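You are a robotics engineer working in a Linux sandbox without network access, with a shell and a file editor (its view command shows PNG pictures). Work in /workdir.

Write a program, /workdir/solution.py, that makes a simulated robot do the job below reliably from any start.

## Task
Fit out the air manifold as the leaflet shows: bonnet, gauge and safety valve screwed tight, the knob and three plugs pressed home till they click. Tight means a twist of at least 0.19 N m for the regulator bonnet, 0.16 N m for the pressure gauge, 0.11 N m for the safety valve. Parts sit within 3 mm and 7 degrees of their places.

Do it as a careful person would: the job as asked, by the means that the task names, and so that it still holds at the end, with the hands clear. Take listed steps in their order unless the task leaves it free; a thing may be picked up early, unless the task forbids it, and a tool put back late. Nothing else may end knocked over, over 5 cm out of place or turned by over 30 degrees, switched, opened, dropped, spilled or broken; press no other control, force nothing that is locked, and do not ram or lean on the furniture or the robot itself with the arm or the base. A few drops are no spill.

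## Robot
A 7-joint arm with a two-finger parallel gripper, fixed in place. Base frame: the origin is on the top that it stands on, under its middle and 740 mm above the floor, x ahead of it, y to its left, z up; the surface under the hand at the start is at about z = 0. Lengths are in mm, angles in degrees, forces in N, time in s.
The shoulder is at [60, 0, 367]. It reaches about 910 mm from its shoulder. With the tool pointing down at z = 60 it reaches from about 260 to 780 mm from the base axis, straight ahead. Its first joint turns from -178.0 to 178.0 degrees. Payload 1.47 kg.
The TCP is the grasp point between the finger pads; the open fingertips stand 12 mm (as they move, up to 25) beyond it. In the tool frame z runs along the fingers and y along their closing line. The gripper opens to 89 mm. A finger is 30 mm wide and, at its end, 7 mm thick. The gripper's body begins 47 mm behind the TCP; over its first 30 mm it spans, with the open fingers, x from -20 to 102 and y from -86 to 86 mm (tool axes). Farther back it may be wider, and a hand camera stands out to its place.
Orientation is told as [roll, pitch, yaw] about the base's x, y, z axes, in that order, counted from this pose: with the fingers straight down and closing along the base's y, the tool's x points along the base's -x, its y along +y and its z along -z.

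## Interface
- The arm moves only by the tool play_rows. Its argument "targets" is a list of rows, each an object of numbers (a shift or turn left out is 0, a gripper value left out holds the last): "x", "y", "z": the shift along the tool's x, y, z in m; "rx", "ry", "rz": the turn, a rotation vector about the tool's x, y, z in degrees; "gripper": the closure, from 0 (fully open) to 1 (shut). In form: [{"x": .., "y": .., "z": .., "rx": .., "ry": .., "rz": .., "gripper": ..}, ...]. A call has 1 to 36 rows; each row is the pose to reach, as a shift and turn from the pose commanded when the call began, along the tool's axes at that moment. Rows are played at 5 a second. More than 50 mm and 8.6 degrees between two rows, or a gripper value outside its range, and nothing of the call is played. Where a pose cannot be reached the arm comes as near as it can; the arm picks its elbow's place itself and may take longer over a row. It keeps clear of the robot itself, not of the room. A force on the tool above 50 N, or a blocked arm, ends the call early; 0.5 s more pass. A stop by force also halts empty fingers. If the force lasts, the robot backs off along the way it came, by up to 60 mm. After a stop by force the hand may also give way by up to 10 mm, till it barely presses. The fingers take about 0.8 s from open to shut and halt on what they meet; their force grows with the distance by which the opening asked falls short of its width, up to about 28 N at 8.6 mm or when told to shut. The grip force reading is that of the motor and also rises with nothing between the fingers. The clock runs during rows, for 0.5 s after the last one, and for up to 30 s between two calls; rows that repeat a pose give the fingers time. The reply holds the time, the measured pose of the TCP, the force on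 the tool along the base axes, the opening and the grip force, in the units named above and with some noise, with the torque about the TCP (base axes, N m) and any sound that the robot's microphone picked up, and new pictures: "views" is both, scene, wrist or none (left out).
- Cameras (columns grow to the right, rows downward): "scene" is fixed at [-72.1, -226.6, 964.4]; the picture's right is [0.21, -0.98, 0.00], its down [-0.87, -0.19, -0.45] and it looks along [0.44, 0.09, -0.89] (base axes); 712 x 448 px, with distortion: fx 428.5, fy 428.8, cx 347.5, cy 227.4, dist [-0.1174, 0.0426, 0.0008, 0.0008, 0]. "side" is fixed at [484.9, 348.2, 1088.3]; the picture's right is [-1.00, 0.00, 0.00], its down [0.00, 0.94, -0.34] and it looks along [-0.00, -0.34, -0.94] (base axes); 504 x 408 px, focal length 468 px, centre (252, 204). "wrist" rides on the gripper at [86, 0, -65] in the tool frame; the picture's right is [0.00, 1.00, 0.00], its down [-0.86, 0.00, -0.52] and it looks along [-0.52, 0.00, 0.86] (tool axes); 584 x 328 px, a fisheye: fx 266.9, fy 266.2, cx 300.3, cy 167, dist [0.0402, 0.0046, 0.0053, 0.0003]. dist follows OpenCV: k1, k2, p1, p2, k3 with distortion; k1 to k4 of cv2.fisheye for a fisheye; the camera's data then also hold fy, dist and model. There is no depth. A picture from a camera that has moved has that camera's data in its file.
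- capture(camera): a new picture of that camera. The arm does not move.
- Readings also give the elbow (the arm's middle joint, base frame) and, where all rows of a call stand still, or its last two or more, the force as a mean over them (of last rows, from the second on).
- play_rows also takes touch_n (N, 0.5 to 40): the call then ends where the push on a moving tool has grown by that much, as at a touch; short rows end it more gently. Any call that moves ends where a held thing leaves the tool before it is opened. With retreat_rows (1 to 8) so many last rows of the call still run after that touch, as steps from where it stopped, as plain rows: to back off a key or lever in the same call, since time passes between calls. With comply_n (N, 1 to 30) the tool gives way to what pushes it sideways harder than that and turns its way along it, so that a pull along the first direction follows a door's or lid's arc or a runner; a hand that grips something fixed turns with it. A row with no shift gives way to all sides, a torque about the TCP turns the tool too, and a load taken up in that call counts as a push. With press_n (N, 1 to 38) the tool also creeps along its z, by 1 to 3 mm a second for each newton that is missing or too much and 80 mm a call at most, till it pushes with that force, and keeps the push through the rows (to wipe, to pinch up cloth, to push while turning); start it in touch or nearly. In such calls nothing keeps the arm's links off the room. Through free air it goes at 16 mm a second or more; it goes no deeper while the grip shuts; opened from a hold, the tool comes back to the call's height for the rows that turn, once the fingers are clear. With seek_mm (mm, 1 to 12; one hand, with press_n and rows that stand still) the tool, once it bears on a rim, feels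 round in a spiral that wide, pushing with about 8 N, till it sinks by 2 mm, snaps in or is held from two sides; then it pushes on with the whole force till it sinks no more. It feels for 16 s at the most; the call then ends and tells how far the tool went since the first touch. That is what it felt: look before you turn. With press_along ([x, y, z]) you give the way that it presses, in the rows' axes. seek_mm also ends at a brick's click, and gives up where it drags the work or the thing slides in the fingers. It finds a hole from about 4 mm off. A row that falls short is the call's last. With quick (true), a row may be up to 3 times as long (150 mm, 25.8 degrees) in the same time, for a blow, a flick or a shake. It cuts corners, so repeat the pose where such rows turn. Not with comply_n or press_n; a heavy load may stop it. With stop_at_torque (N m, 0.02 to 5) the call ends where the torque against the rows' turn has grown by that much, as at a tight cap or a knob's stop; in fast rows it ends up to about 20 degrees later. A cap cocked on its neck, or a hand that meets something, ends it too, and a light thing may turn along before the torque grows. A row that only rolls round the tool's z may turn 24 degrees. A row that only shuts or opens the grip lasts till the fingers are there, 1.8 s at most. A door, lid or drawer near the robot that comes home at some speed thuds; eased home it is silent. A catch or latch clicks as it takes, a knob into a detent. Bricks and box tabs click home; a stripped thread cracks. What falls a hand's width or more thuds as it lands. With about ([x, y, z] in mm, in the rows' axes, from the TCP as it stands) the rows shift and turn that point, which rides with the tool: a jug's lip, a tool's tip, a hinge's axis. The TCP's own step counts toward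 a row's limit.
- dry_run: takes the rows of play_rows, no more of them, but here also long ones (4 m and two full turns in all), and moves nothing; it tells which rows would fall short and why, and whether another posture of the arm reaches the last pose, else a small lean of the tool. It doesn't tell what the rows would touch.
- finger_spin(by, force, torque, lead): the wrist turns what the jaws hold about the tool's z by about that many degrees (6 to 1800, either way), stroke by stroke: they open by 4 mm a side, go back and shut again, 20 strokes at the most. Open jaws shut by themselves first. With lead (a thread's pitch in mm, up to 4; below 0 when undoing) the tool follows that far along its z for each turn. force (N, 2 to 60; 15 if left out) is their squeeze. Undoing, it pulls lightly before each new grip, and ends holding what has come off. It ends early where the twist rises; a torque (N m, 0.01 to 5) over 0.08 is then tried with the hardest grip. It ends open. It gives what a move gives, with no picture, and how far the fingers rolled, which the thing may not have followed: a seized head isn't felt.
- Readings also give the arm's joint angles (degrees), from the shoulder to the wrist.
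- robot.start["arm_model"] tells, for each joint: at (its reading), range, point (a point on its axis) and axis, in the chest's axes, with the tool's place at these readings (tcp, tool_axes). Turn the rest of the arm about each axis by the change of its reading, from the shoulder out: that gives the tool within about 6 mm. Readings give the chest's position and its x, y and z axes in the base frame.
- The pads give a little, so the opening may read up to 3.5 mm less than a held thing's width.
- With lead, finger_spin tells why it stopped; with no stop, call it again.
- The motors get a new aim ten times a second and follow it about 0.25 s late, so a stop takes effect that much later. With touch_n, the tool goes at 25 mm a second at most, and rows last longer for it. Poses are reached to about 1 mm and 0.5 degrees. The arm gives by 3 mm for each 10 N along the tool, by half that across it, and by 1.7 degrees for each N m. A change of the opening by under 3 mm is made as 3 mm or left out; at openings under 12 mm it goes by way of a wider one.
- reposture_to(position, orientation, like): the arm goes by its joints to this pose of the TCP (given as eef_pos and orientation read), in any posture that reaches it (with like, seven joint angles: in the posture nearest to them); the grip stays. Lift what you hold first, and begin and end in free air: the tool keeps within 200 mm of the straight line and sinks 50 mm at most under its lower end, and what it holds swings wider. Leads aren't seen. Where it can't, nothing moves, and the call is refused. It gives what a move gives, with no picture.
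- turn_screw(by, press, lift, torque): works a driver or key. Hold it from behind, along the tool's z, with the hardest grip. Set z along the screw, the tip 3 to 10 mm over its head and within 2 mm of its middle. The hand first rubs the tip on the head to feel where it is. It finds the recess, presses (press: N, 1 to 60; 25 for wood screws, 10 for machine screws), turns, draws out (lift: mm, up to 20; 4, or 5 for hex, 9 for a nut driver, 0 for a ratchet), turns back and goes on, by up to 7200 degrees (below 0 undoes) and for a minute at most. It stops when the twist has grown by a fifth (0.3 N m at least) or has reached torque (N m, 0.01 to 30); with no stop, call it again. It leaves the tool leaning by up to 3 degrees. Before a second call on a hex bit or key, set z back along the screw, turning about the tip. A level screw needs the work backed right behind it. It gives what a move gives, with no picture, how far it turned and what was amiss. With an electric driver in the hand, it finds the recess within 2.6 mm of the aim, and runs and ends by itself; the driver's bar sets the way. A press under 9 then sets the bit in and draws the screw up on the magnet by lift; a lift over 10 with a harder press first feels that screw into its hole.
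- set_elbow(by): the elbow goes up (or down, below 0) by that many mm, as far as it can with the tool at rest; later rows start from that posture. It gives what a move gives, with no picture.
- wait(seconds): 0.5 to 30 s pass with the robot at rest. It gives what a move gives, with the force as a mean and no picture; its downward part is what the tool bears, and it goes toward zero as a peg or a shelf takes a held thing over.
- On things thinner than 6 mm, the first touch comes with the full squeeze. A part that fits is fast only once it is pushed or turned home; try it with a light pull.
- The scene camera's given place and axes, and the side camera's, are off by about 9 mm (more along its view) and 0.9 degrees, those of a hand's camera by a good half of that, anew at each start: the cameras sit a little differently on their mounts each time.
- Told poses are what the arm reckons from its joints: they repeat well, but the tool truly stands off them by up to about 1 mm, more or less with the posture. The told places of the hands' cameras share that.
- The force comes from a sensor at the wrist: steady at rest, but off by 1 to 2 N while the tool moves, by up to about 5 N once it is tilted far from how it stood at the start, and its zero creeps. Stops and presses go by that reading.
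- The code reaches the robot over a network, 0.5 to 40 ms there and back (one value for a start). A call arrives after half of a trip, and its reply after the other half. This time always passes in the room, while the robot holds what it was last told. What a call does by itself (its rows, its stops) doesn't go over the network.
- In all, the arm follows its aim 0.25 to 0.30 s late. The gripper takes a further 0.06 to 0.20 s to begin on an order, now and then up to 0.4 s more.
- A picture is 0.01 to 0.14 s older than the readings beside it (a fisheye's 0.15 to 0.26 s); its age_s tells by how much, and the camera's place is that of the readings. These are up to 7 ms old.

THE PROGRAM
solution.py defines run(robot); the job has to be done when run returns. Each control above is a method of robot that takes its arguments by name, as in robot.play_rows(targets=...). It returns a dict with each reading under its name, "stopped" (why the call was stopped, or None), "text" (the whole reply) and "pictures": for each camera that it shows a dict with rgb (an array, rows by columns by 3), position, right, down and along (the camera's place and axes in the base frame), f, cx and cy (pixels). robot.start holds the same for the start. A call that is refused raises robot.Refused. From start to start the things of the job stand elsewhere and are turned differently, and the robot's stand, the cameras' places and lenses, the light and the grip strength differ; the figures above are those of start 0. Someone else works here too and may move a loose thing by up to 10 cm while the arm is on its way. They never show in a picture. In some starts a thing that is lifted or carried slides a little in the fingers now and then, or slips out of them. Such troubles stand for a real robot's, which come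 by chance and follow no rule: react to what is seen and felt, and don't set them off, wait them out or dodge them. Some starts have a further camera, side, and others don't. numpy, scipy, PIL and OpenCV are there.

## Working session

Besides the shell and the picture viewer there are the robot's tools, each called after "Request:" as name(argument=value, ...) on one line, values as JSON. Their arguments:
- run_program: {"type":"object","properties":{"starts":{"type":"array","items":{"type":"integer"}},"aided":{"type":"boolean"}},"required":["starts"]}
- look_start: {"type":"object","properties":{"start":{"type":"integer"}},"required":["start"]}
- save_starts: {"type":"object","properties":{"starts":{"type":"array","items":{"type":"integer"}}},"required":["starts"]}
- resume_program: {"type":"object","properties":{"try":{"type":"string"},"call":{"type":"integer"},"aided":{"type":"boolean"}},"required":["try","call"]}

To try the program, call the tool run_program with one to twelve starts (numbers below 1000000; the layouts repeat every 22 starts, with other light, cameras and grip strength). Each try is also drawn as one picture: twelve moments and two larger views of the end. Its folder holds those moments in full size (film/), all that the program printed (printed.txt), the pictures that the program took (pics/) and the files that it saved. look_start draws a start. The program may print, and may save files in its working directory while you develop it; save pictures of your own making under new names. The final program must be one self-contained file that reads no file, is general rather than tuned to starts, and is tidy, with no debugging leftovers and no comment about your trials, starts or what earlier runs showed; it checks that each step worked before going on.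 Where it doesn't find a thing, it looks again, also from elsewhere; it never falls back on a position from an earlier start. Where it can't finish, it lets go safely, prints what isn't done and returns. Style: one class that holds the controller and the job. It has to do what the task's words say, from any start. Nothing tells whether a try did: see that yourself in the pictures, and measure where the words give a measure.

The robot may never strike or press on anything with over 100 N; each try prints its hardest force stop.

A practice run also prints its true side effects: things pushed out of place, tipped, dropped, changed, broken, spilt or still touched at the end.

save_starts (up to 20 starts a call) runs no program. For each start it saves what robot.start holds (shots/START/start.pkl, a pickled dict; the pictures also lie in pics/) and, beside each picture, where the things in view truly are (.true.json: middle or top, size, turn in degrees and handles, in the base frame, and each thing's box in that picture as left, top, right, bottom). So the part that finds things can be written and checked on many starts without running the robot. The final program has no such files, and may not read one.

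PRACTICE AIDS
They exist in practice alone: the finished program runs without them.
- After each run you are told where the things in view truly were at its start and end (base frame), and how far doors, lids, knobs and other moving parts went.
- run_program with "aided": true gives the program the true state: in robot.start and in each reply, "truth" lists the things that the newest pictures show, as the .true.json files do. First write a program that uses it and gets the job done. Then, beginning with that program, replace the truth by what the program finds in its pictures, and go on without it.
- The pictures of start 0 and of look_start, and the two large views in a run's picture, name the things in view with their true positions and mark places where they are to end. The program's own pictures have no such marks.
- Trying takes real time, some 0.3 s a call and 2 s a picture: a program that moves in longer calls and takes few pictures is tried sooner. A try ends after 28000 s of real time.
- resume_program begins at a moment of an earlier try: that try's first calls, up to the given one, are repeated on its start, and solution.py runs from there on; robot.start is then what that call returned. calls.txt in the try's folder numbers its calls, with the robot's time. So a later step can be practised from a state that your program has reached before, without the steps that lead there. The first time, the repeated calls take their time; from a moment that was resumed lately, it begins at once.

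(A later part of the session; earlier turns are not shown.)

```bash
cd /workdir; sed -n 1,420p solution.py
```

```text
"""Fit out the air manifold as its leaflet shows.

The hand camera is calibrated on the manifold itself. Each part is found by fitting its shape to
the pictures, taken with a grip that is checked against a model of the bench, stood upright where
it lies, and then felt into its place. Lengths are in mm, angles in degrees, in the base frame.
"""
import contextlib
import functools
import itertools
from types import SimpleNamespace as Record

import cv2
import numpy as np
from scipy.ndimage import map_coordinates
from scipy.optimize import least_squares, minimize
from scipy.spatial.transform import Rotation

# ---------------------------------------------------------------------------------- geometry

EX, EY, UP = np.eye(3)
POINTING_DOWN = np.diag([-1.0, 1.0, -1.0])
RING = np.array([[np.cos(angle), np.sin(angle)] for angle in np.arange(20) * np.pi / 10])


def unit(vector):
    return np.asarray(vector, float) / np.linalg.norm(vector)


def heading(angle):
    return np.array([np.cos(np.radians(angle)), np.sin(np.radians(angle)), 0.0])


def bearing(vector):
    return np.degrees(np.arctan2(vector[1], vector[0]))


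def turn(axis, angle):
    return cv2.Rodrigues(unit(axis) * np.radians(angle))[0]


def turn_vector(rotation):
    return Rotation.from_matrix(rotation).as_rotvec(degrees=True)


def frame_along(axis):
    """Any set of axes whose third one is the given direction."""
    x, y, z = axis
    first = unit([0, z, -y] if abs(x) < 0.9 else [-z, 0, x])
    return np.column_stack([first, np.array([[0, -z, y], [z, 0, -x], [-y, x, 0]]) @ first, axis])


def tool_axes(yaw, pitch=0.0, roll=0.0):
    """The tool pointing down with its camera towards yaw, rolled about that way, then pitched."""
    return turn(UP, yaw + 180) @ POINTING_DOWN @ turn(EX, roll) @ turn(EY, pitch)


def box(centre, size, axes=np.eye(3)):
    return np.r_[centre, np.divide(size, 2), 0, np.ravel(axes)]


def rod(start, end, radius):
    length = np.linalg.norm(np.subtract(end, start))
    axes = frame_along(unit(np.subtract(end, start)))
    return np.r_[np.add(start, end) / 2, radius, radius, length / 2, 1, axes.ravel()]


def clearance(points, solids, enough=30.0):
    """Each point's signed distance to the nearest solid, counted up to enough."""
    solids, gaps = np.asarray(solids), np.full(len(points), float(enough))
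    extents = (np.abs(solids[:, 7:].reshape(-1, 3, 3)) * solids[:, None, 3:6]).sum(2) + enough
    columns = np.ascontiguousarray(points.T)
    near = ((solids[:, :3] - extents < columns.max(1)) & (solids[:, :3] + extents > columns.min(1))).all(1)
    for solid, extent in zip(solids[near], extents[near]):
        close = np.flatnonzero((np.abs(columns - solid[:3, None]) < extent[:, None]).all(0))
        if len(close):
            local = np.abs(solid[7:].reshape(3, 3).T @ (columns[:, close] - solid[:3, None]))
            beyond = np.array([np.hypot(local[0], local[1]), local[2]]) - solid[4:6, None] if solid[6] \
                else local - solid[3:6, None]
            gap = np.sqrt((np.maximum(beyond, 0) ** 2).sum(0)) + np.minimum(beyond.max(0), 0)
            gaps[close] = np.minimum(gaps[close], gap)
    return gaps


def skin(low, high, step):
    """Points on the faces of a box."""
    lines = [np.linspace(a, b, int(np.ceil(abs(b - a) / step)) + 1) for a, b in zip(low, high)]
    grid = np.stack(np.meshgrid(*lines), -1).reshape(-1, 3)
    return grid[((grid == low) | (grid == high)).any(1)]


def outlines(solid, longest=70):
    """The solid cut into short pieces, each given by points whose convex hull it is."""
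    counts = np.ceil(2 * solid[3:6] / longest).astype(int)
    section = RING if solid[6] else np.array([[-1, -1], [-1, 1], [1, 1], [1, -1]])
    if solid[6]:
        counts[:2] = 1
    piece = np.vstack([np.c_[section, np.full(len(section), end)] for end in (-1, 1)])
    cells = 2 * np.indices(counts).reshape(3, -1).T + 1 - counts
    return solid[:3] + (cells[:, None] + piece) * solid[3:6] / counts @ solid[7:].reshape(3, 3).T


# ---------------------------------------------------------------------------------- the robot

SHOULDER = np.array([60.0, 0.0, 367.0])
UPPER_ARM, FOREARM = np.array([52.5, 0, 293]), np.array([-77.5, 0, 342.5])
WRIST_OFFSET, HAND_LENGTH = np.array([-76.0, 0, 97]), 149.9
FLANGE_TO_TOOL = np.diag([-1.0, -1.0, 1.0])
JOINT_LOW = np.array([-172, -112, -172, 2, -170, -90, -173])
JOINT_HIGH = np.array([172, 114, 172, 179, 170, 130, 173])
FULL_OPENING = 89.0
# The arm gives by so many mm for each N along the tool.
ARM_GIVE = 0.3
STAND = [box([-3, 40.5, 85], [274, 345, 30]), rod([0, 0, 0], [0, 0, 70], 122),
         rod([-105, 168, 100], [-105, 168, 1100], 30)]
COLUMN = rod([60, 0, 100], [60, 0, 430], 68)


def forward(joints):
    """The tool's position and axes, and the arm's line from the shoulder to the hand."""
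    axes, line = np.eye(3), [SHOULDER]
    for index, angle in enumerate(np.radians(joints)):
        c, s = np.cos(angle), np.sin(angle)
        axes = axes @ ([[c, 0, s], [0, 1, 0], [-s, 0, c]] if index % 2 else [[c, -s, 0], [s, c, 0], [0, 0, 1]])
        if index == 2:
            line += [SHOULDER + axes[:, 2] * UPPER_ARM[2], SHOULDER + axes @ UPPER_ARM]
        elif index == 3:
            line += [line[-1] + axes @ (FOREARM * [1, 0, 0.25]), line[-1] + axes @ FOREARM]
        elif index == 5:
            line += [line[-1] + axes @ (WRIST_OFFSET * EX), line[-1] + axes @ WRIST_OFFSET]
    return line[-1] + axes[:, 2] * HAND_LENGTH, axes @ FLANGE_TO_TOOL, np.array(line)


def postures(position, axes):
    """Elbow-up joint angles that give this pose of the tool; near the base also with the elbow swung aside."""
    flange = axes @ FLANGE_TO_TOOL
    upper, fore = np.linalg.norm(UPPER_ARM), np.linalg.norm(FOREARM)
    offset = np.arctan2(*UPPER_ARM[::2]) - np.arctan2(*FOREARM[::2])

    def about(vectors, angle, first, second):
        turned, c, s = np.array(vectors, float), np.cos(angle), np.sin(angle)
        turned[first] = c * vectors[first] - s * vectors[second]
        turned[second] = s * vectors[first] + c * vectors[second]
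        return turned

    def solve(last, third):
        ones = np.ones_like(last)
        x, y = (flange @ about(np.outer(way, ones), -last, 0, 1) for way in (EX, EY))
        wrist = (position - flange[:, 2] * (HAND_LENGTH + WRIST_OFFSET[2]) - SHOULDER)[:, None] - x * WRIST_OFFSET[0]
        cosine = ((wrist ** 2).sum(0) - upper ** 2 - fore ** 2) / (2 * upper * fore)
        fourth = np.arccos(np.where(np.abs(cosine) < 1, cosine, np.nan)) + offset
        reach = about(UPPER_ARM[:, None] + about(np.outer(FOREARM, ones), fourth, 2, 0), third, 0, 1)
        squared = wrist[0] ** 2 + wrist[1] ** 2 - reach[1] ** 2
        out = np.sqrt(np.where(squared > 0, squared, np.nan))
        first = np.arctan2(wrist[1], wrist[0]) - np.arctan2(reach[1], out)
        second = np.arctan2(out, wrist[2]) - np.arctan2(reach[0], reach[2])
        side, ahead = np.outer(EY, ones), np.outer(UP, ones)
        for joint in [(fourth, 2, 0), (third, 0, 1), (second, 2, 0), (first, 0, 1)]:
            side, ahead = about(side, *joint), about(ahead, *joint)
        fifth = np.arctan2(-(y * np.cross(side, ahead, axis=0)).sum(0), (y * side).sum(0))
        sixth = np.arctan2(-(x * ahead).sum(0), flange[:, 2] @ ahead)
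        return np.degrees(np.c_[first, second, third, fourth, fifth, sixth, last]), (y * ahead).sum(0)

    swings = [0, 35, -35, 60, -60] if np.linalg.norm((position - SHOULDER - 200 * axes[:, 2])[:2]) < 290 else [0]
    last, third = (grid.ravel() for grid in np.meshgrid(np.radians(np.arange(-175, 176, 2.5)), np.radians(swings)))
    miss = solve(last, third)[1]
    at = np.flatnonzero((miss[:-1] * miss[1:] < 0) & (third[:-1] == third[1:]))
    found, miss = solve(last[at] + np.radians(2.5) * miss[at] / (miss[at] - miss[at + 1]), third[at])
    return list(found[(np.abs(miss) < 0.01) & (found > JOINT_LOW).all(1) & (found < JOINT_HIGH).all(1)])


def random_route(start, goal, clear):
    """A route of clear legs found by growing trees of postures from both ends; None if they do not meet."""
    random, trees = np.random.default_rng(0), [[[start]], [[goal]]]
    spread = np.array([30, 5, 0, 5, 20, 10, 40])
    low = np.minimum(np.minimum(start, goal) - spread, [180, -40, 0, 90, 0, 60, 180]).clip(JOINT_LOW)
    high = np.maximum(np.maximum(start, goal) + spread, [-180, 0, 0, 120, 0, 90, -180]).clip(None, JOINT_HIGH)

    def nearest(tree, joints):
        return tree[np.argmin(((np.array([path[-1] for path in tree]) - joints) ** 2).sum(1))]

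    for count in range(1500):
        side, aim = count % 2, random.uniform(low, high)
        path = nearest(trees[side], aim)
        step = path[-1] + (aim - path[-1]) * min(1, 20 / np.abs(aim - path[-1]).max())
        if clear(path[-1], step):
            trees[side].append(path + [step])
            back = nearest(trees[1 - side], step)
            if clear(step, back[-1]):
                rest = (path + [step] + back[::-1])[::1 - 2 * side]
                route = [rest.pop(0)]
                while rest:
                    index = next((index for index in range(len(rest) - 1, 0, -1) if clear(route[-1], rest[index])), 0)
                    route, rest = route + [rest[index]], rest[index + 1:]
                return route
    return None


def closure(opening):
    return float(np.clip(1 - opening / FULL_OPENING, 0, 1))


def fingertip(opening):
    """How far the fingertips stand beyond the TCP."""
    return np.sqrt(55 ** 2 - (35.465 - (FULL_OPENING - opening) / 2) ** 2) - 30.04


def finger_boxes(opening):
    """Corners of the boxes that make up the finger on the tool's +y side."""
    y, z = opening / 2, fingertip(opening)
    return [([-15, y, z - 10], [15, y + 7, z]), ([-15, y, z - 42], [15, y + 8, z - 10]),
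            ([-10, y + 8, z - 42], [10, y + 14, z - 10]), ([-15, y + 4, z - 54], [15, y + 18, z - 40]),
            ([-15, y + 10, z - 68], [15, y + 33, z - 52]), ([-13, 30, -95], [13, y / 1.5 + 58, z - 66])]


@functools.lru_cache(maxsize=None)
def hand_points(opening, step=5):
    """The hand's surface in the tool frame, and which of its points are on the fingers."""
    finger = np.vstack([skin(low, high, step * (1 if index < 3 else 2.5))
                        for index, (low, high) in enumerate(finger_boxes(opening))])
    body = np.vstack([skin(low, high, 3 * step) for low, high in [
        ([-25, -52, -85], [25, 52, -47]), ([-38, -48, -160], [38, 48, -85]), ([-58, -17, -121], [-35, 17, -82]),
        ([75, -13, -101], [99, 13, -67]), ([99, -13, -98], [113, 13, -80]), ([38, -10, -128], [90, 10, -95]),
        ([-15, -68, -200], [15, -45, -155])]])
    points = np.vstack([finger, finger * [1, -1, 1], body])
    return points, (np.arange(len(points)) < 2 * len(finger)) & (points[:, 2] > fingertip(opening) - 43)


@functools.lru_cache(maxsize=None)
def closing_points(width, slack):
    """Like hand_points, for the hand both open by the slack and shut on the width."""
    (points, on_finger), (shut, on_shut) = hand_points(round(width + slack)), hand_points(round(width + 0.6))
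    pads = shut[on_shut & (np.abs(shut[:, 1]) < width / 2 + 1)]
    return np.vstack([points, pads]), np.r_[on_finger, np.ones(len(pads), bool)]


def arm_gap(joints, hand, solids):
    """The least room between the arm's links and the solids, the hand or the arm's own column."""
    line = forward(joints)[2]
    upper, fore = np.linspace(line[0], line[1], 5), np.linspace(line[3], line[4], 6)
    wrist = np.array([line[4], line[5], line[6]])
    balls = np.vstack([upper[1:], line[2], fore, wrist])
    radii = np.r_[[65] * 5, [52] * 6, [50] * 3]
    own = [COLUMN, rod(line[0], line[1], 65)]
    return min((np.minimum(clearance(balls, solids, 100), balls[:, 2]) - radii).min(),
               clearance(wrist, own, 100).min() - 50,
               clearance(hand, own + [rod(line[3], fore[-2], 45)]).min())


# ---------------------------------------------------------------------------------- the kit

# The manifold's frame: its origin is on the bench under the regulator boss, x runs along the body.
BODY_LENGTH, BODY_WIDTH, BODY_TOP, BODY_MIDDLE = 305, 54, 34, 122
BOSS_TOP, FITTING_TOP = 46, 62
GAUGE_PORT, VALVE_PORT, FITTINGS = 70, 130, (175, 215, 255)
# Round edges of the manifold as (x, z, radius).
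RIMS = np.array([(0, BOSS_TOP, 16.4), (0, BOSS_TOP, 6.8), (GAUGE_PORT, BODY_TOP, 6.8), (VALVE_PORT, BODY_TOP, 6.8)]
                + [(x, FITTING_TOP, 11.2) for x in FITTINGS])

# Each part as round sections (from, to, radius, paint) along its axis, from its foot as it is fitted.
SECTIONS = {
    "poppet": [(0, 36, 6, "yellow")],
    "piston": [(0, 16, 14, "light"), (16, 26, 6, "light")],
    "spring": [(0, 28, 10, "green")],
    "seat": [(0, 9, 6.3, "grey"), (9, 18, 12, "grey")],
    "bonnet": [(0, 31, 22.3, "dark"), (31, 72, 19, "dark"), (72, 84, 5.7, "yellow")],
    "knob": [(0, 20, 19.5, "red")],
    "gauge": [(0, 10, 6, "yellow"), (10, 21, 8, "yellow"), (21, 40.5, 22, "dark"), (40.5, 41, 20.5, "light")],
    "valve": [(0, 10, 6, "yellow"), (10, 26.5, 11.5, "yellow"), (26.5, 46, 8, "yellow"), (46, 52, 9.5, "red")],
    "plug": [(0, 16, 4, "grey"), (16, 39, 9, "yellow")],
}
# How the parts can come to rest: the rise of the axis above the level.
RESTS = {"poppet": (90, 0), "piston": (90, 0), "spring": (90, 0), "seat": (90, -90, 34), "bonnet": (-5, 90),
         "knob": (90, 0), "gauge": (90, 37, 0, -90), "valve": (-4,), "plug": (0, -90)}
# The paints by which parts are found: the smallest patch in square mm, and what it may be.
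TELLTALES = {"grey": (260, ("seat", "piston", "gauge", "bonnet")), "green": (100, ("spring",)),
             "red": (450, ("knob",)), "yellow": (65, ("poppet", "plug", "valve"))}
# The sections by which each part may be held.
HOLDS = {"poppet": (0,), "piston": (0,), "spring": (0,), "seat": (1, 0), "bonnet": (1,), "knob": (0,),
         "gauge": (2,), "valve": (1,), "plug": (1,)}
# The height of each part's foot where it misses its place, where it has gone in, and where it is home.
FEET = {"poppet": (46, 22, 22), "piston": (58, 46, 46), "spring": (72, 62, 62), "seat": (90, 81, 81),
        "bonnet": (46, 39, 34.5), "knob": (118.5, 106.5, 105.3), "gauge": (34, 30, 24), "valve": (34, 30, 24),
        "plug": (62, 51, 45.5)}
# The leaflet's steps, each with its place along the manifold.
STEPS = [(kind, 0) for kind in ("poppet", "piston", "spring", "seat", "bonnet", "knob")] \
    + [("gauge", GAUGE_PORT), ("valve", VALVE_PORT)] + [("plug", x) for x in FITTINGS]
STACKED, PRESSED = ("poppet", "piston", "spring", "seat"), ("knob", "plug")
# The twist in N m at which each screwed part is tight, and the threads' pitch.
TIGHT, PITCH = {"bonnet": 0.19, "gauge": 0.16, "valve": 0.11}, 1.5
# The growing forces in N with which a part is pressed till it clicks.
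PRESSES = (12, 18, 24, 29, 33, 37, 37)
# These cannot be stood up for a new grip, so they go in from a slanted one.
SLENDER = ("valve", "plug")
# Where a part is tried round the middle of its place, nearest first.
PROBES = sorted((1.25 * (a * heading(0) + b * heading(60))
                 for a in range(-3, 4) for b in range(-3, 4) if abs(a + b) < 4),
                key=lambda offset: (np.linalg.norm(offset).round(1), bearing(offset) % 120, bearing(offset)))
BLOCK_SIZES = ((230, 50, 24), (200, 50, 18))
LEAFLET_WIDTH, LEAFLET_DEPTH, LEAFLET_HEIGHT = 420, 193, 266
# The kit's stretch of the bench in the manifold's frame: x from and to, y from and to towards the leaflet.
KIT_X, KIT_Y = (-460, 585), (-300, 345)


def length_of(kind):
    return SECTIONS[kind][-1][1]


def paint_of(kind):
    return next(paint for paint, (_, kinds) in TELLTALES.items() if kind in kinds)


def part_at(kind, middle, axis):
    return Record(kind=kind, middle=np.array(middle, float), axis=np.array(axis, float), match=0.0, sight=0.0, views=[])


def along(part, height):
    """The point on a part's axis so far from its foot."""
    return part.middle + part.axis * (height - length_of(part.kind) / 2)


def standing(kind, foot):
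    return part_at(kind, foot + UP * length_of(kind) / 2, UP)


def resting(kind, spot, yaw, rise):
    """The part at rest on the bench with its middle over a spot."""
    axis = heading(yaw) * np.cos(np.radians(rise)) + UP * np.sin(np.radians(rise))
    low = min((end - length_of(kind) / 2) * axis[2] - radius * np.cos(np.radians(rise))
              for *ends, radius, _ in SECTIONS[kind] for end in ends)
    return part_at(kind, [spot[0], spot[1], -low], axis)


def part_solids(part):
    axes = frame_along(part.axis).ravel()
    return [np.r_[along(part, (a + b) / 2), radius, radius, (b - a) / 2, 1, axes]
            for a, b, radius, _ in SECTIONS[part.kind]]


def part_shapes(part):
    """The part's faces as (outline, paint); steep pale faces take on the bench's colour, so they count apart."""
    ring, shapes = RING @ frame_along(part.axis)[:, :2].T, []
    for a, b, radius, paint in SECTIONS[part.kind]:
        ends = np.array([along(part, a) + radius * ring, along(part, b) + radius * ring])
        if paint not in ("grey", "light") or b - a < 1 or radius < 5:
            shapes.append((np.vstack(ends), paint))
            continue
        shapes.append((np.vstack(ends), "shaded"))
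        if abs(part.axis[2]) > 0.45:
            shapes.append((ends[int(part.axis[2] > 0)], paint))
        if (ring[:, 2] > 0.5).sum() > 1:
            shapes.append((np.vstack(ends[:, ring[:, 2] > 0.5]), paint))
    return shapes


def block_solid(size, x, y, yaw):
    return box([x, y, size[2] / 2], size, turn(UP, yaw))


def block_shapes(block):
    return [(piece, "brown") for piece in outlines(block)]


def leaflet_face(x, y, yaw):
    """The printed face, given the middle of its lower edge and the way in which it leans back."""
    slope = LEAFLET_DEPTH * heading(yaw) + LEAFLET_HEIGHT * UP
    axes = np.column_stack([heading(yaw - 90), unit(slope), np.cross(heading(yaw - 90), unit(slope))])
    return box([x, y, 0] + slope / 2, [LEAFLET_WIDTH, np.linalg.norm(slope), 2], axes)


# ---------------------------------------------------------------------------------- pictures

def project(view, points):
    """Pixels of points in a view."""
    local = (points - view.origin) @ view.axes
    out, k = np.hypot(local[..., 0], local[..., 1]) + 1e-9, view.dist
    angle = np.arctan2(out, local[..., 2])
    if view.fisheye:
        radius = angle * (1 + k[0] * angle ** 2 + k[1] * angle ** 4 + k[2] * angle ** 6 + k[3] * angle ** 8)
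    else:
        slope = np.tan(np.minimum(angle, 1.0))
        radius = slope * (1 + k[0] * slope ** 2 + k[1] * slope ** 4)
    return local[..., :2] * (np.minimum(radius, 9) / out)[..., None] * view.focal + view.centre


def rays(view, pixels):
    """Directions in which a view's pixels look."""
    flat, k = (pixels - view.centre) / view.focal, view.dist
    radius = np.linalg.norm(flat, axis=-1) + 1e-9
    t = radius
    for _ in range(8):
        t = radius / (1 + k[0] * t ** 2 + k[1] * t ** 4 + view.fisheye * (k[2] * t ** 6 + k[3] * t ** 8))
    angle = t if view.fisheye else np.arctan(t)
    return np.concatenate([flat * (np.sin(angle) / radius)[..., None], np.cos(angle)[..., None]], -1) @ view.axes.T


def on_level(view, pixels, height):
    """Where a view's pixels meet the level plane at this height."""
    ways = rays(view, pixels)
    return view.origin + ways * ((height - view.origin[2]) / np.minimum(ways[..., 2:], -1e-3))


def sample(image, pixels):
    """An image's values at pixels, zero outside it."""
    return map_coordinates(image, [pixels[..., 1], pixels[..., 0]], order=1)


def shadow_of(view, solids, margin=0):
    """The pixels that the solids cover."""
    mask = np.zeros(view.rgb.shape[:2], np.uint8)
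    for solid in solids:
        pieces = outlines(solid)
        offsets = pieces - view.origin
        ahead = offsets @ view.axes[:, 2] > 0.1 * np.linalg.norm(offsets, axis=-1)
        for pixels, shown in zip(np.round(project(view, pieces)).astype(np.int32), ahead):
            if shown.sum() > 2:
                cv2.fillConvexPoly(mask, cv2.convexHull(pixels[shown]), 1)
    return cv2.dilate(mask, np.ones((2 * margin + 1,) * 2, np.uint8)) > 0


def hidden_pixels(view, margin):
```

```bash
cd /workdir; sed -n 420,812p solution.py
```

```text
def hidden_pixels(view, margin):
    """The pixels that show the robot itself, or lie outside the lens."""
    line = forward(view.joints)[2]
    solids = STAND + [COLUMN, rod(line[0], line[1], 70)]
    position, axes = view.tool
    for (low, high), side in itertools.product(finger_boxes(view.opening), ([1, 1, 1], [1, -1, 1])):
        solids.append(box(position + axes @ (np.add(low, high) / 2 * side), np.subtract(high, low), axes))
    rows, columns = np.indices(view.rgb.shape[:2])
    outside = view.fisheye & (np.hypot(columns - view.centre[0], rows - view.centre[1]) > 1.1 * view.focal[0])
    return shadow_of(view, solids, margin) | outside


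def tones(view):
    """Per pixel: log brightness, log red over green and log green over blue, against the bench's."""
    rgb = cv2.GaussianBlur(view.rgb.astype(np.float32), (0, 0), 0.6) + 3
    tone = np.log(np.stack([rgb.mean(2), rgb[..., 0] / rgb[..., 1], rgb[..., 1] / rgb[..., 2]], -1))
    rows, columns = np.indices(tone.shape[:2])[:, ::4, ::4]
    spots = on_level(view, np.stack([columns, rows], -1), 0)
    coarse = tone[::4, ::4]
    near = ~view.hidden[::4, ::4] & (np.linalg.norm(spots - [400, 0, 0], axis=-1) < 600)
    brown = near & (coarse[..., 1] > 0.04) & (coarse[..., 2] > 0.04) & (coarse[..., 1:].sum(-1) > 0.25)
    tone -= np.median(coarse[brown] if brown.sum() > 100 else coarse.reshape(-1, 3), axis=0)
    for darkest, blurs in [(-9, (40, 50, 50)), (-1.1, (14, 24, 24)), (-0.7, (10, 16, 16))]:
        wooden = np.exp(-0.5 * (cv2.blur(tone[..., 1:], (3, 3)) ** 2).sum(-1) / 0.045 ** 2) \
            * ~view.hidden * (tone[..., 0] > darkest)
        for channel, blur in enumerate(blurs):
            tone[..., channel] -= cv2.GaussianBlur(tone[..., channel] * wooden, (0, 0), blur) \
                / (cv2.GaussianBlur(wooden, (0, 0), blur) + 0.03)
    return tone


def paints(view):
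    """For each paint, how much each pixel speaks for it (up to 1) or against it (down to -1)."""
    bright, red, yellow = np.moveaxis(tones(view), -1, 0)
    warm = red + yellow
    grey = np.minimum.reduce([(0.1 * np.abs(bright).clip(0, 0.7) - warm - 0.17) / 0.08, (warm + 0.8) / 0.1,
                              (0.3 - np.abs(red - yellow - 0.08)) / 0.1])
    maps = {"yellow": np.minimum((yellow - 0.36) / 0.2, (0.45 - np.abs(red - 0.1)) / 0.1),
            "red": (red - 0.45) / 0.25, "green": np.minimum((-red - 0.25) / 0.15, (yellow - red - 0.4) / 0.2),
            "blue": (-warm - 0.85) / 0.25, "grey": grey, "shaded": grey.clip(-0.25),
            "light": np.minimum(grey, (bright + 0.2) / 0.2),
            "dark": np.maximum(np.minimum(grey, (0.6 - bright) / 0.3), (-bright - 0.6) / 0.2),
            "brown": np.minimum.reduce([(warm - 0.11) / 0.07, (0.55 - warm) / 0.1,
                                        (0.2 - np.abs(red - yellow)) / 0.05])}
    return {paint: values.clip(-1, 1) * ~view.hidden for paint, values in maps.items()}


def draw(view, shapes, corner, size, zoom):
    """Which of the shapes, counted from 1, each pixel of an enlarged window shows."""
    canvas = np.zeros(size, np.uint8)
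    for index in np.argsort([-np.linalg.norm(points.mean(0) - view.origin) for points, _ in shapes]):
        pixels = (project(view, shapes[index][0]) - corner + 0.5) * zoom - 0.5
        cv2.fillConvexPoly(canvas, cv2.convexHull(np.round(pixels * 16).astype(np.int32)), int(index) + 1, shift=4)
    return canvas


def scorer(views, middle, reach, zoom=3):
    """A function that tells how many square mm of these views shapes near a point explain."""
    windows = []
    for view in views:
        scale = view.focal[0] / np.linalg.norm(middle - view.origin)
        centre, half = project(view, middle), int(1.25 * reach * scale) + 3
        corner, side = np.round(centre) - half, int(2 * half * zoom)
        warp = np.c_[np.eye(2) / zoom, corner + 0.5 / zoom - 0.5]
        maps = {paint: cv2.warpAffine(values, warp, (side, side), flags=cv2.INTER_LINEAR | cv2.WARP_INVERSE_MAP)
                for paint, values in view.paints.items()}
        windows.append((view, corner, (side, side), maps, 1 / (scale * zoom) ** 2 / len(views)))

    def score(shapes, share=False):
        total = area = 0.0
        for view, corner, size, maps, weight in windows:
            canvas = draw(view, shapes, corner, size, zoom)
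            for index, (_, paint) in enumerate(shapes):
                total += weight * maps[paint][canvas == index + 1].sum()
            area += weight * np.count_nonzero(canvas)
        return total / max(area, 1e-9) if share else total

    return score


def climb(score, start, steps):
    """The nearby values with the best score, and that score."""
    simplex = np.vstack([start, start + np.diag(steps)])
    result = minimize(lambda values: -score(values), start, method="Nelder-Mead",
                      options={"initial_simplex": simplex, "xatol": 0.1, "fatol": 0.5, "maxfev": 60 * len(start)})
    return result.x, -result.fun


def reach_of(kinds):
    return max(map(length_of, kinds)) * 0.75 + 15


def bulk_of(part):
    return np.average([solid[:3] for solid in part_solids(part)], 0,
                      [(b - a) * radius ** 2 for a, b, radius, _ in SECTIONS[part.kind]])


def fit_resting(kinds, views, spot):
    """Of the kinds, given with their odds, the one and the pose that best explain what the last view shows at spot."""
    rough, fine = scorer(views, spot, reach_of(kinds), 1.5), scorer(views, spot, reach_of(kinds))
    pixel, seeds, fits = project(views[-1], spot), [], []
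    for kind in kinds:
        for rise in RESTS[kind]:
            guesses = []
            for yaw in range(0, 360, 20) if abs(rise) < 90 else [0]:
                part = resting(kind, spot, yaw, rise)
                place = on_level(views[-1], pixel, bulk_of(part)[2]) + part.middle - bulk_of(part)
                guesses.append((rough(part_shapes(resting(kind, place, yaw, rise))), kind, rise, *place[:2], yaw))
            seeds += [max(guesses)] + [guess for guess in guesses if abs(guess[-1] - max(guesses)[-1]) == 180]
    seeds.sort(key=lambda seed: seed[0] * (1 + 0.3 * (seed[2] == RESTS[seed[1]][0])))
    for _, kind, rise, *start in seeds[-5:]:
        free = 2 if abs(rise) == 90 else 3
        values, score = climb(lambda v: fine(part_shapes(resting(kind, v, v[-1], rise))),
                              start[:free], [2, 2, 8][:free])
        part = resting(kind, values, values[-1], rise)
        part.score = score * kinds[kind] * (1.03 if rise == RESTS[kind][0] else 1)
        part.match = fine(part_shapes(part), True)
        fits.append(part)
    return max(fits, key=lambda part: part.score)


def fit_freely(kinds, views, spot):
    """Like fit_resting, from two views or more, for a part that may lean or be up on something."""
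    paint = paint_of(next(iter(kinds)))
    line = np.array([on_level(views[-1], project(views[-1], spot), height) for height in range(4, 110, 2)])
    evidence = sum(sample(cv2.GaussianBlur(view.paints[paint], (0, 0), 5), project(view, line)) for view in views[:-1])
    place = line[np.argmax(evidence - line[:, 2] / 1000)]
    rough, fine = scorer(views, place, reach_of(kinds), 1.5), scorer(views, place, reach_of(kinds))
    ways = [UP, -UP] + [unit(heading(yaw) + slope * UP) for yaw in range(0, 360, 30) for slope in (-0.6, 0, 0.6)]
    seeds = [part_at(kind, place - bulk_of(part_at(kind, np.zeros(3), way)), way) for kind in kinds for way in ways]
    fits = []
    for seed in sorted(seeds, key=lambda part: rough(part_shapes(part)))[-3:]:
        frame = frame_along(seed.axis)

        def posed(values):
            return part_at(seed.kind, values[:3], unit(frame @ [values[3] / 50, values[4] / 50, 1]))

        values, score = climb(lambda v: fine(part_shapes(posed(v))), np.r_[seed.middle, 0, 0], [2, 2, 3, 8, 8])
        part = posed(values)
        part.score, part.match = score * kinds[part.kind], fine(part_shapes(part), True)
        fits.append(part)
    return max(fits, key=lambda part: part.score)


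def bore_shown(views, knob, end):
    """How much the views speak for the knob's dark bore being at this end of its axis, 1 or -1."""
    middle, ring = knob.middle + end * knob.axis * length_of("knob") / 2, RING @ frame_along(knob.axis)[:, :2].T
    total = 0.0
    for view in views:
        if end * knob.axis @ unit(view.origin - middle) > 0.2:
            face, bore = (np.median(sample(view.rgb[..., 0] + 8.0, project(view, middle + radius * ring)))
                          for radius in (12, 3))
            total += np.log(face / bore) - 0.22
    return total


def fit_leaflet(views, places):
    """The leaflet's (x, y, yaw) that best covers white and is bordered by the bench, and that score."""
    across, up = np.meshgrid(np.linspace(-1, 1, 41), np.linspace(-1, 1, 21))
    edge = np.linspace(-1, 1, 30)
    inside = np.c_[across.ravel(), up.ravel(), np.zeros(across.size)]
    border = np.r_[np.c_[edge, -np.ones(30)], np.c_[np.ones(30), edge], np.c_[-np.ones(30), edge]]
    outward = np.repeat([[0, -1], [1, 0], [-1, 0]], 30, 0)
    images = [(cv2.blur(view.paints["light"], (3, 3)), (~view.hidden).astype(np.float32)) for view in views]

    def score(place):
        face = leaflet_face(*place)
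        bands = [np.c_[border * face[3:5] + outward * offset, np.zeros(90)] for offset in (-25, -12, -4, 4, 12, 25)]
        points = face[:3] + np.vstack([inside * face[3:6]] + bands) @ face[7:].reshape(3, 3).T
        pixels = [project(view, points) for view in views]
        white, shown = np.sum([[sample(image, at) for image in pair] for pair, at in zip(images, pixels)], 0)
        white /= shown + 0.5
        steps = white[len(inside):].reshape(2, 3, 3, 30).mean((1, 3))
        return 1000 * (white[:len(inside)].mean() + 2 * (steps[0] - steps[1]).sum())

    return max((climb(score, np.array(place), [15, 15, 4]) for place in sorted(places, key=score)[-3:]),
               key=lambda result: result[1])


def fit_blocks(views, middle):
    """The wooden blocks that these views show round a point."""
    grid, places = level_grid(middle, 510, 5.0, 16), []
    pixels = [project(view, grid) for view in views]
    weights = [sample((~view.hidden).astype(np.float32), at) * (300 / np.linalg.norm(grid - view.origin, axis=-1)) ** 4
               for view, at in zip(views, pixels)]
    evidence = sum(weight * sample(view.paints["brown"], at) for view, at, weight in zip(views, pixels, weights))
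    evidence /= sum(weights) + 0.2
    taken = STAND
    for _ in BLOCK_SIZES:
        evidence[clearance(grid.reshape(-1, 3), taken).reshape(evidence.shape) < 8] = -1
        place, yaw = find_slab(evidence, grid, *np.mean(BLOCK_SIZES, 0)[:2])[1:]
        taken = [block_solid(BLOCK_SIZES[-1], *place[:2], yaw)]
        clearest = np.argsort([-weight[clearance(grid.reshape(-1, 3), taken).reshape(weight.shape) < 25].min()
                               for weight in weights])[:4]
        score = scorer([views[index] for index in clearest], place, 150, 1.5)
        places.append([climb(lambda v: score(block_shapes(block_solid(size, *v))), np.r_[place[:2], yaw], [4, 4, 2])
                       for size in BLOCK_SIZES])
    if places[0][1][1] + places[1][0][1] > places[0][0][1] + places[1][1][1]:
        places.reverse()
    return [block_solid(size, *fits[index][0]) for index, (size, fits) in enumerate(zip(BLOCK_SIZES, places))]


def has_moved(views, block):
    return scorer(views, block[:3], 150, 1.5)(block_shapes(block)) < 0


def patches(view, paint, smallest):
    """Where on the bench the view shows patches of a paint of at least so many square mm, largest first."""
    mask = (view.paints[paint] > 0).astype(np.uint8)
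    mask = cv2.morphologyEx(mask, cv2.MORPH_CLOSE if paint == "green" else cv2.MORPH_OPEN, np.ones((3, 3), np.uint8))
    _, _, stats, centres = cv2.connectedComponentsWithStats(mask)
    spots = on_level(view, centres[1:], 15)
    areas = stats[1:, cv2.CC_STAT_AREA] * (np.linalg.norm(spots - view.origin, axis=1) / view.focal[0]) ** 2
    return [spots[index] for index in np.argsort(-areas) if smallest < areas[index] < 7000]


def without(view, gone, behind=False):
    """The view with no evidence in some pixels, and with none against a paint in some others."""
    kept = {paint: np.where(behind, values.clip(0), values) * ~gone for paint, values in view.paints.items()}
    return Record(**{**vars(view), "paints": kept, "hidden": view.hidden | gone})


def sight(view, part):
    """How well a view shows a part's place: 1 for all of it from 200 mm above."""
    points = np.vstack([shape for shape, _ in part_shapes(part)])
    way = view.origin - part.middle
    shown = sample((~view.hidden).astype(np.float32), project(view, points)).mean()
    return shown ** 3 * 200 / np.linalg.norm(way) * unit(way)[2]


def match(view, part):
    """How much of a part's outline has the right paint in a view, from -1 to 1."""
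    return scorer([view], part.middle, reach_of([part.kind]))(part_shapes(part), True)


def level_grid(middle, reach, step, height):
    line = np.arange(-reach, reach + step / 2, step)
    x, y = np.meshgrid(middle[0] + line, middle[1] + line)
    return np.stack([x, y, np.full_like(x, height)], -1)


def find_slab(evidence, grid, length, width):
    """The rectangle with most evidence inside and least around it: (score up to 1, middle, yaw)."""
    step = grid[0, 1, 0] - grid[0, 0, 0]
    offsets = level_grid([0, 0], step * np.ceil((length / 2 + 25) / step), step, 0)
    best = (-np.inf, None, None)
    for yaw in np.arange(0, 180, 2.0):
        beyond = np.maximum(np.abs(offsets @ heading(yaw)) - length / 2,
                            np.abs(offsets @ heading(yaw + 90)) - width / 2)
        inside = np.clip(0.5 - beyond / step, 0, 1)
        around = np.clip(0.5 - (beyond - 20) / step, 0, 1) - inside
        kernel = (inside / inside.sum() - around / around.sum()) / 2
        scores = cv2.filter2D(evidence.astype(np.float32), -1, kernel.astype(np.float32),
                              borderType=cv2.BORDER_CONSTANT)
        at = np.unravel_index(scores.argmax(), scores.shape)
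        if scores[at] > best[0]:
            best = (float(scores[at]), grid[at] * [1, 1, 0], yaw)
    return best


def find_boss(view, middle, yaw):
    """The spot near either end of the body that best shows brass ringed with blue, and its score up to 2."""
    grid = level_grid(middle, 200, 2.0, BOSS_TOP)
    pixels, radii = project(view, grid), np.linalg.norm(level_grid([0, 0], 26, 2.0, 0), axis=-1)
    scores = np.zeros(grid.shape[:2])
    for image, inner, outer in [(2 * tones(view)[..., 2].clip(0, 0.5), 7, 16), (view.paints["blue"].clip(0), 18, 25)]:
        ring = (inner < radii) & (radii < outer)
        scores += cv2.filter2D(sample(image, pixels), -1, ring / ring.sum())
    x, y, _ = np.moveaxis(np.abs((grid - middle) @ turn(UP, yaw)), -1, 0)
    scores[(np.abs(x - BODY_MIDDLE) > 45) | (y > 15)] = 0
    return grid.reshape(-1, 3)[scores.argmax()] * [1, 1, 0], scores.max()


def rim_points(origin, yaw, count=36):
    """Points round each of the manifold's rims."""
    ring = np.array([heading(angle) for angle in np.arange(0, 360, 360 / count)])
    return origin + (RIMS[:, :1] * heading(yaw) + RIMS[:, 1:2] * UP)[:, None] + RIMS[:, 2, None, None] * ring


def rim_normals(pixels):
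    tangents = np.roll(pixels, -1, 1) - np.roll(pixels, 1, 1)
    return tangents[..., ::-1] * [1, -1] / np.linalg.norm(tangents, axis=-1, keepdims=True)


def match_rims(view, pixels, reach):
    """The shifted and scaled copy of the rims' pixels that lies best on edges of the picture."""
    image = cv2.GaussianBlur(np.log(view.rgb.astype(np.float32) + 20), (0, 0), 1.2)
    slopes = np.stack([cv2.Sobel(image, -1, 1, 0), cv2.Sobel(image, -1, 0, 1)], -1) * ~view.hidden[..., None, None]
    angles = np.arange(8) * np.pi / 8
    edges = np.minimum(np.linalg.norm(slopes @ np.array([np.cos(angles), np.sin(angles)]), axis=2), 1.5)
    edges = np.pad(edges - np.roll(edges, 4, -1), ((1, 1), (1, 1), (0, 0)))
    normals = rim_normals(pixels).reshape(-1, 2)
    facing = np.round(np.arctan2(normals[:, 1], normals[:, 0]) * 8 / np.pi).astype(int) % 8
    shifts = level_grid([0, 0], reach, 1.0, 0)[..., :2].reshape(-1, 1, 2)
    best = (-np.inf, None)
    for scale in np.arange(0.92, 1.081, 0.01):
        moved = view.centre + (pixels.reshape(-1, 2) - view.centre) * scale + shifts
        at = np.clip(np.round(moved).astype(int) + 1, 0, np.array(edges.shape[1::-1]) - 1)
        scores = edges[at[..., 1], at[..., 0], facing].mean(1)
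        if scores.max() > best[0]:
            best = (scores.max(), moved[scores.argmax()].reshape(pixels.shape))
    return best[1]


def snap_rims(view, pixels, reach):
    """The nearest strong edges across the rims: (their pixels, the normals, which ones were seen)."""
    image = cv2.GaussianBlur(view.rgb.astype(np.float32), (0, 0), 0.6)
    normals, steps = rim_normals(pixels), np.arange(-reach - 0.5, reach + 0.51, 0.125)
    across = pixels[..., None, :] + normals[..., None, :] * steps[:, None]
    colours = np.stack([sample(image[..., channel], across) for channel in range(3)], -1)
    nearness = np.exp(-0.3 * (steps[4:-4] / reach) ** 2)
    jumps = np.linalg.norm(colours[..., 8:, :] - colours[..., :-8, :], axis=-1) * nearness
    at = jumps.argmax(-1)
    in_view = (sample((~view.hidden).astype(np.float32), pixels) > 0.99).all(1, keepdims=True)
    seen = in_view & (jumps.max(-1) > 8) & (at > 0) & (at < jumps.shape[-1] - 1)
    return pixels + normals * steps[4:-4][at][..., None], normals, seen


# ---------------------------------------------------------------------------------- grips

def pad_spot(down, bite, width, share=0.5):
    """A point part way along the pad's level section so far above its lowest corner, in the tool frame."""
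    across, deep = unit([abs(down[0]) + 1e-9, down[2]])
    reach = share * min(30, bite / across)
    return np.array([np.copysign(15 - reach, down[0]), 0, fingertip(width) - (bite - reach * across) / deep])


def contact_length(held, start, end, width):
    """How much of a stretch of a held part's axis lies well between the pads."""
    x, _, z = along(held, np.arange(start + 0.25, end, 0.5)[:, None]).T
    return 0.5 * np.count_nonzero((np.abs(x) < 14.3) & (z < fingertip(width) - 0.7) & (z > fingertip(width) - 34))


def grips_across(part, floor):
    """Ways to hold a part by its sides: the tool's axes, the part in the tool frame, and a cost."""
    side = unit(np.cross(part.axis, UP)) if abs(part.axis[2]) < 0.9999 else EY
    frame = np.column_stack([np.cross(side, -part.axis), side, -part.axis])
    balance = (bulk_of(part) - along(part, 0)) @ part.axis
    for spin, slant in itertools.product(range(0, 360, 15), range(-170, 181, 10)):
        axes = frame @ turn(UP, spin) @ turn(EY, slant)
        down, axis = -axes[2], axes.T @ part.axis
        if down[2] < 0.45:
            continue
        for start, end, radius, _ in (SECTIONS[part.kind][index] for index in HOLDS[part.kind]):
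            for height in np.arange(start - 10, end + 11, 2 if end - start < 30 else 3):
                room = along(part, height)[2] - floor - 1.6 - abs(down[1]) * (radius + 11)
                bite = min(7 + 4 * np.hypot(*part.axis[:2]), np.floor(2 * room / np.hypot(down[0], down[2])) / 2)
                if bite < 3:
                    continue
                spot = pad_spot(down, bite, 2 * radius, 0.75 if part.axis[2] < -0.9 else 0.5)
                held = part_at(part.kind, spot + axis * (length_of(part.kind) / 2 - height), axis)
                contact = contact_length(held, start, end, 2 * radius)
                if contact >= 4:
                    cost = 0.3 * np.degrees(np.arccos(min(1, down[2]))) + 40 * abs(down[1]) + 3 * max(0, 6 - bite) \
                        + 7 * max(0, min(10, 0.75 * (end - start)) - contact) + 0.5 * max(0, 20 - contact) \
                        + 2 * max(0, 3 - room + bite) * abs(part.axis[2]) + 0.1 * (end - height) \
                        + 0.5 * np.linalg.norm(np.cross(part.axis, UP)) * abs(height - balance)
                    yield Record(axes=axes, held=held, width=2 * radius, slant=slant, cost=cost)


def grips_lengthwise(part, floor):
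    """Ways to hold a lying part by its ends, for one that lies too close beside something."""
    if abs(part.axis[2]) > 0.6 or length_of(part.kind) > FULL_OPENING - 20:
        return
    outline = np.vstack([shape for shape, _ in part_shapes(part)]) - part.middle
    for side, skew, pitch in itertools.product((90, -90), range(-35, 36, 7), (0, 20, -20, 40)):
        axes = tool_axes(bearing(part.axis) + side + skew, pitch)
        low, high = outline[np.argmin(outline @ axes[:, 1])], outline[np.argmax(outline @ axes[:, 1])]
        width = np.ceil((high - low) @ axes[:, 1])
        spot = pad_spot(-axes[2], min(part.middle[2] - floor - 2, 11), width) - (low + high) @ axes[:, 1] / 2 * EY
        for shift in range(-10, 11, 2) if pitch == 0 else [0]:
            held = part_at(part.kind, spot + shift * EX, axes.T @ part.axis)
            ends = max(abs(along(held, end)[0]) for end in (0, length_of(part.kind)))
            if ends < 14.5:
                cost = 35 + 0.5 * (abs(pitch) + abs(skew)) + ends
                yield Record(axes=axes, held=held, width=width, slant=None, cost=cost)


def clear_of_hand(grip):
    """Whether a held part touches the hand nowhere but at the pads."""
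    points, on_finger = closing_points(grip.width, 10)
    return (clearance(points, part_solids(grip.held)) > np.where(on_finger, -0.05, 4)).all()


def pitches_for(grip, rise):
    """The tool's axes, short of a turn about the vertical, that give a held part this rise."""
    if grip.slant is None:
        return [grip.axes] if abs(rise) < 45 else []
    pitches = {grip.slant + side * (90 - rise) for side in (1, -1)}
    return [tool_axes(0, pitch) for pitch in pitches if abs(pitch) < 63]
```

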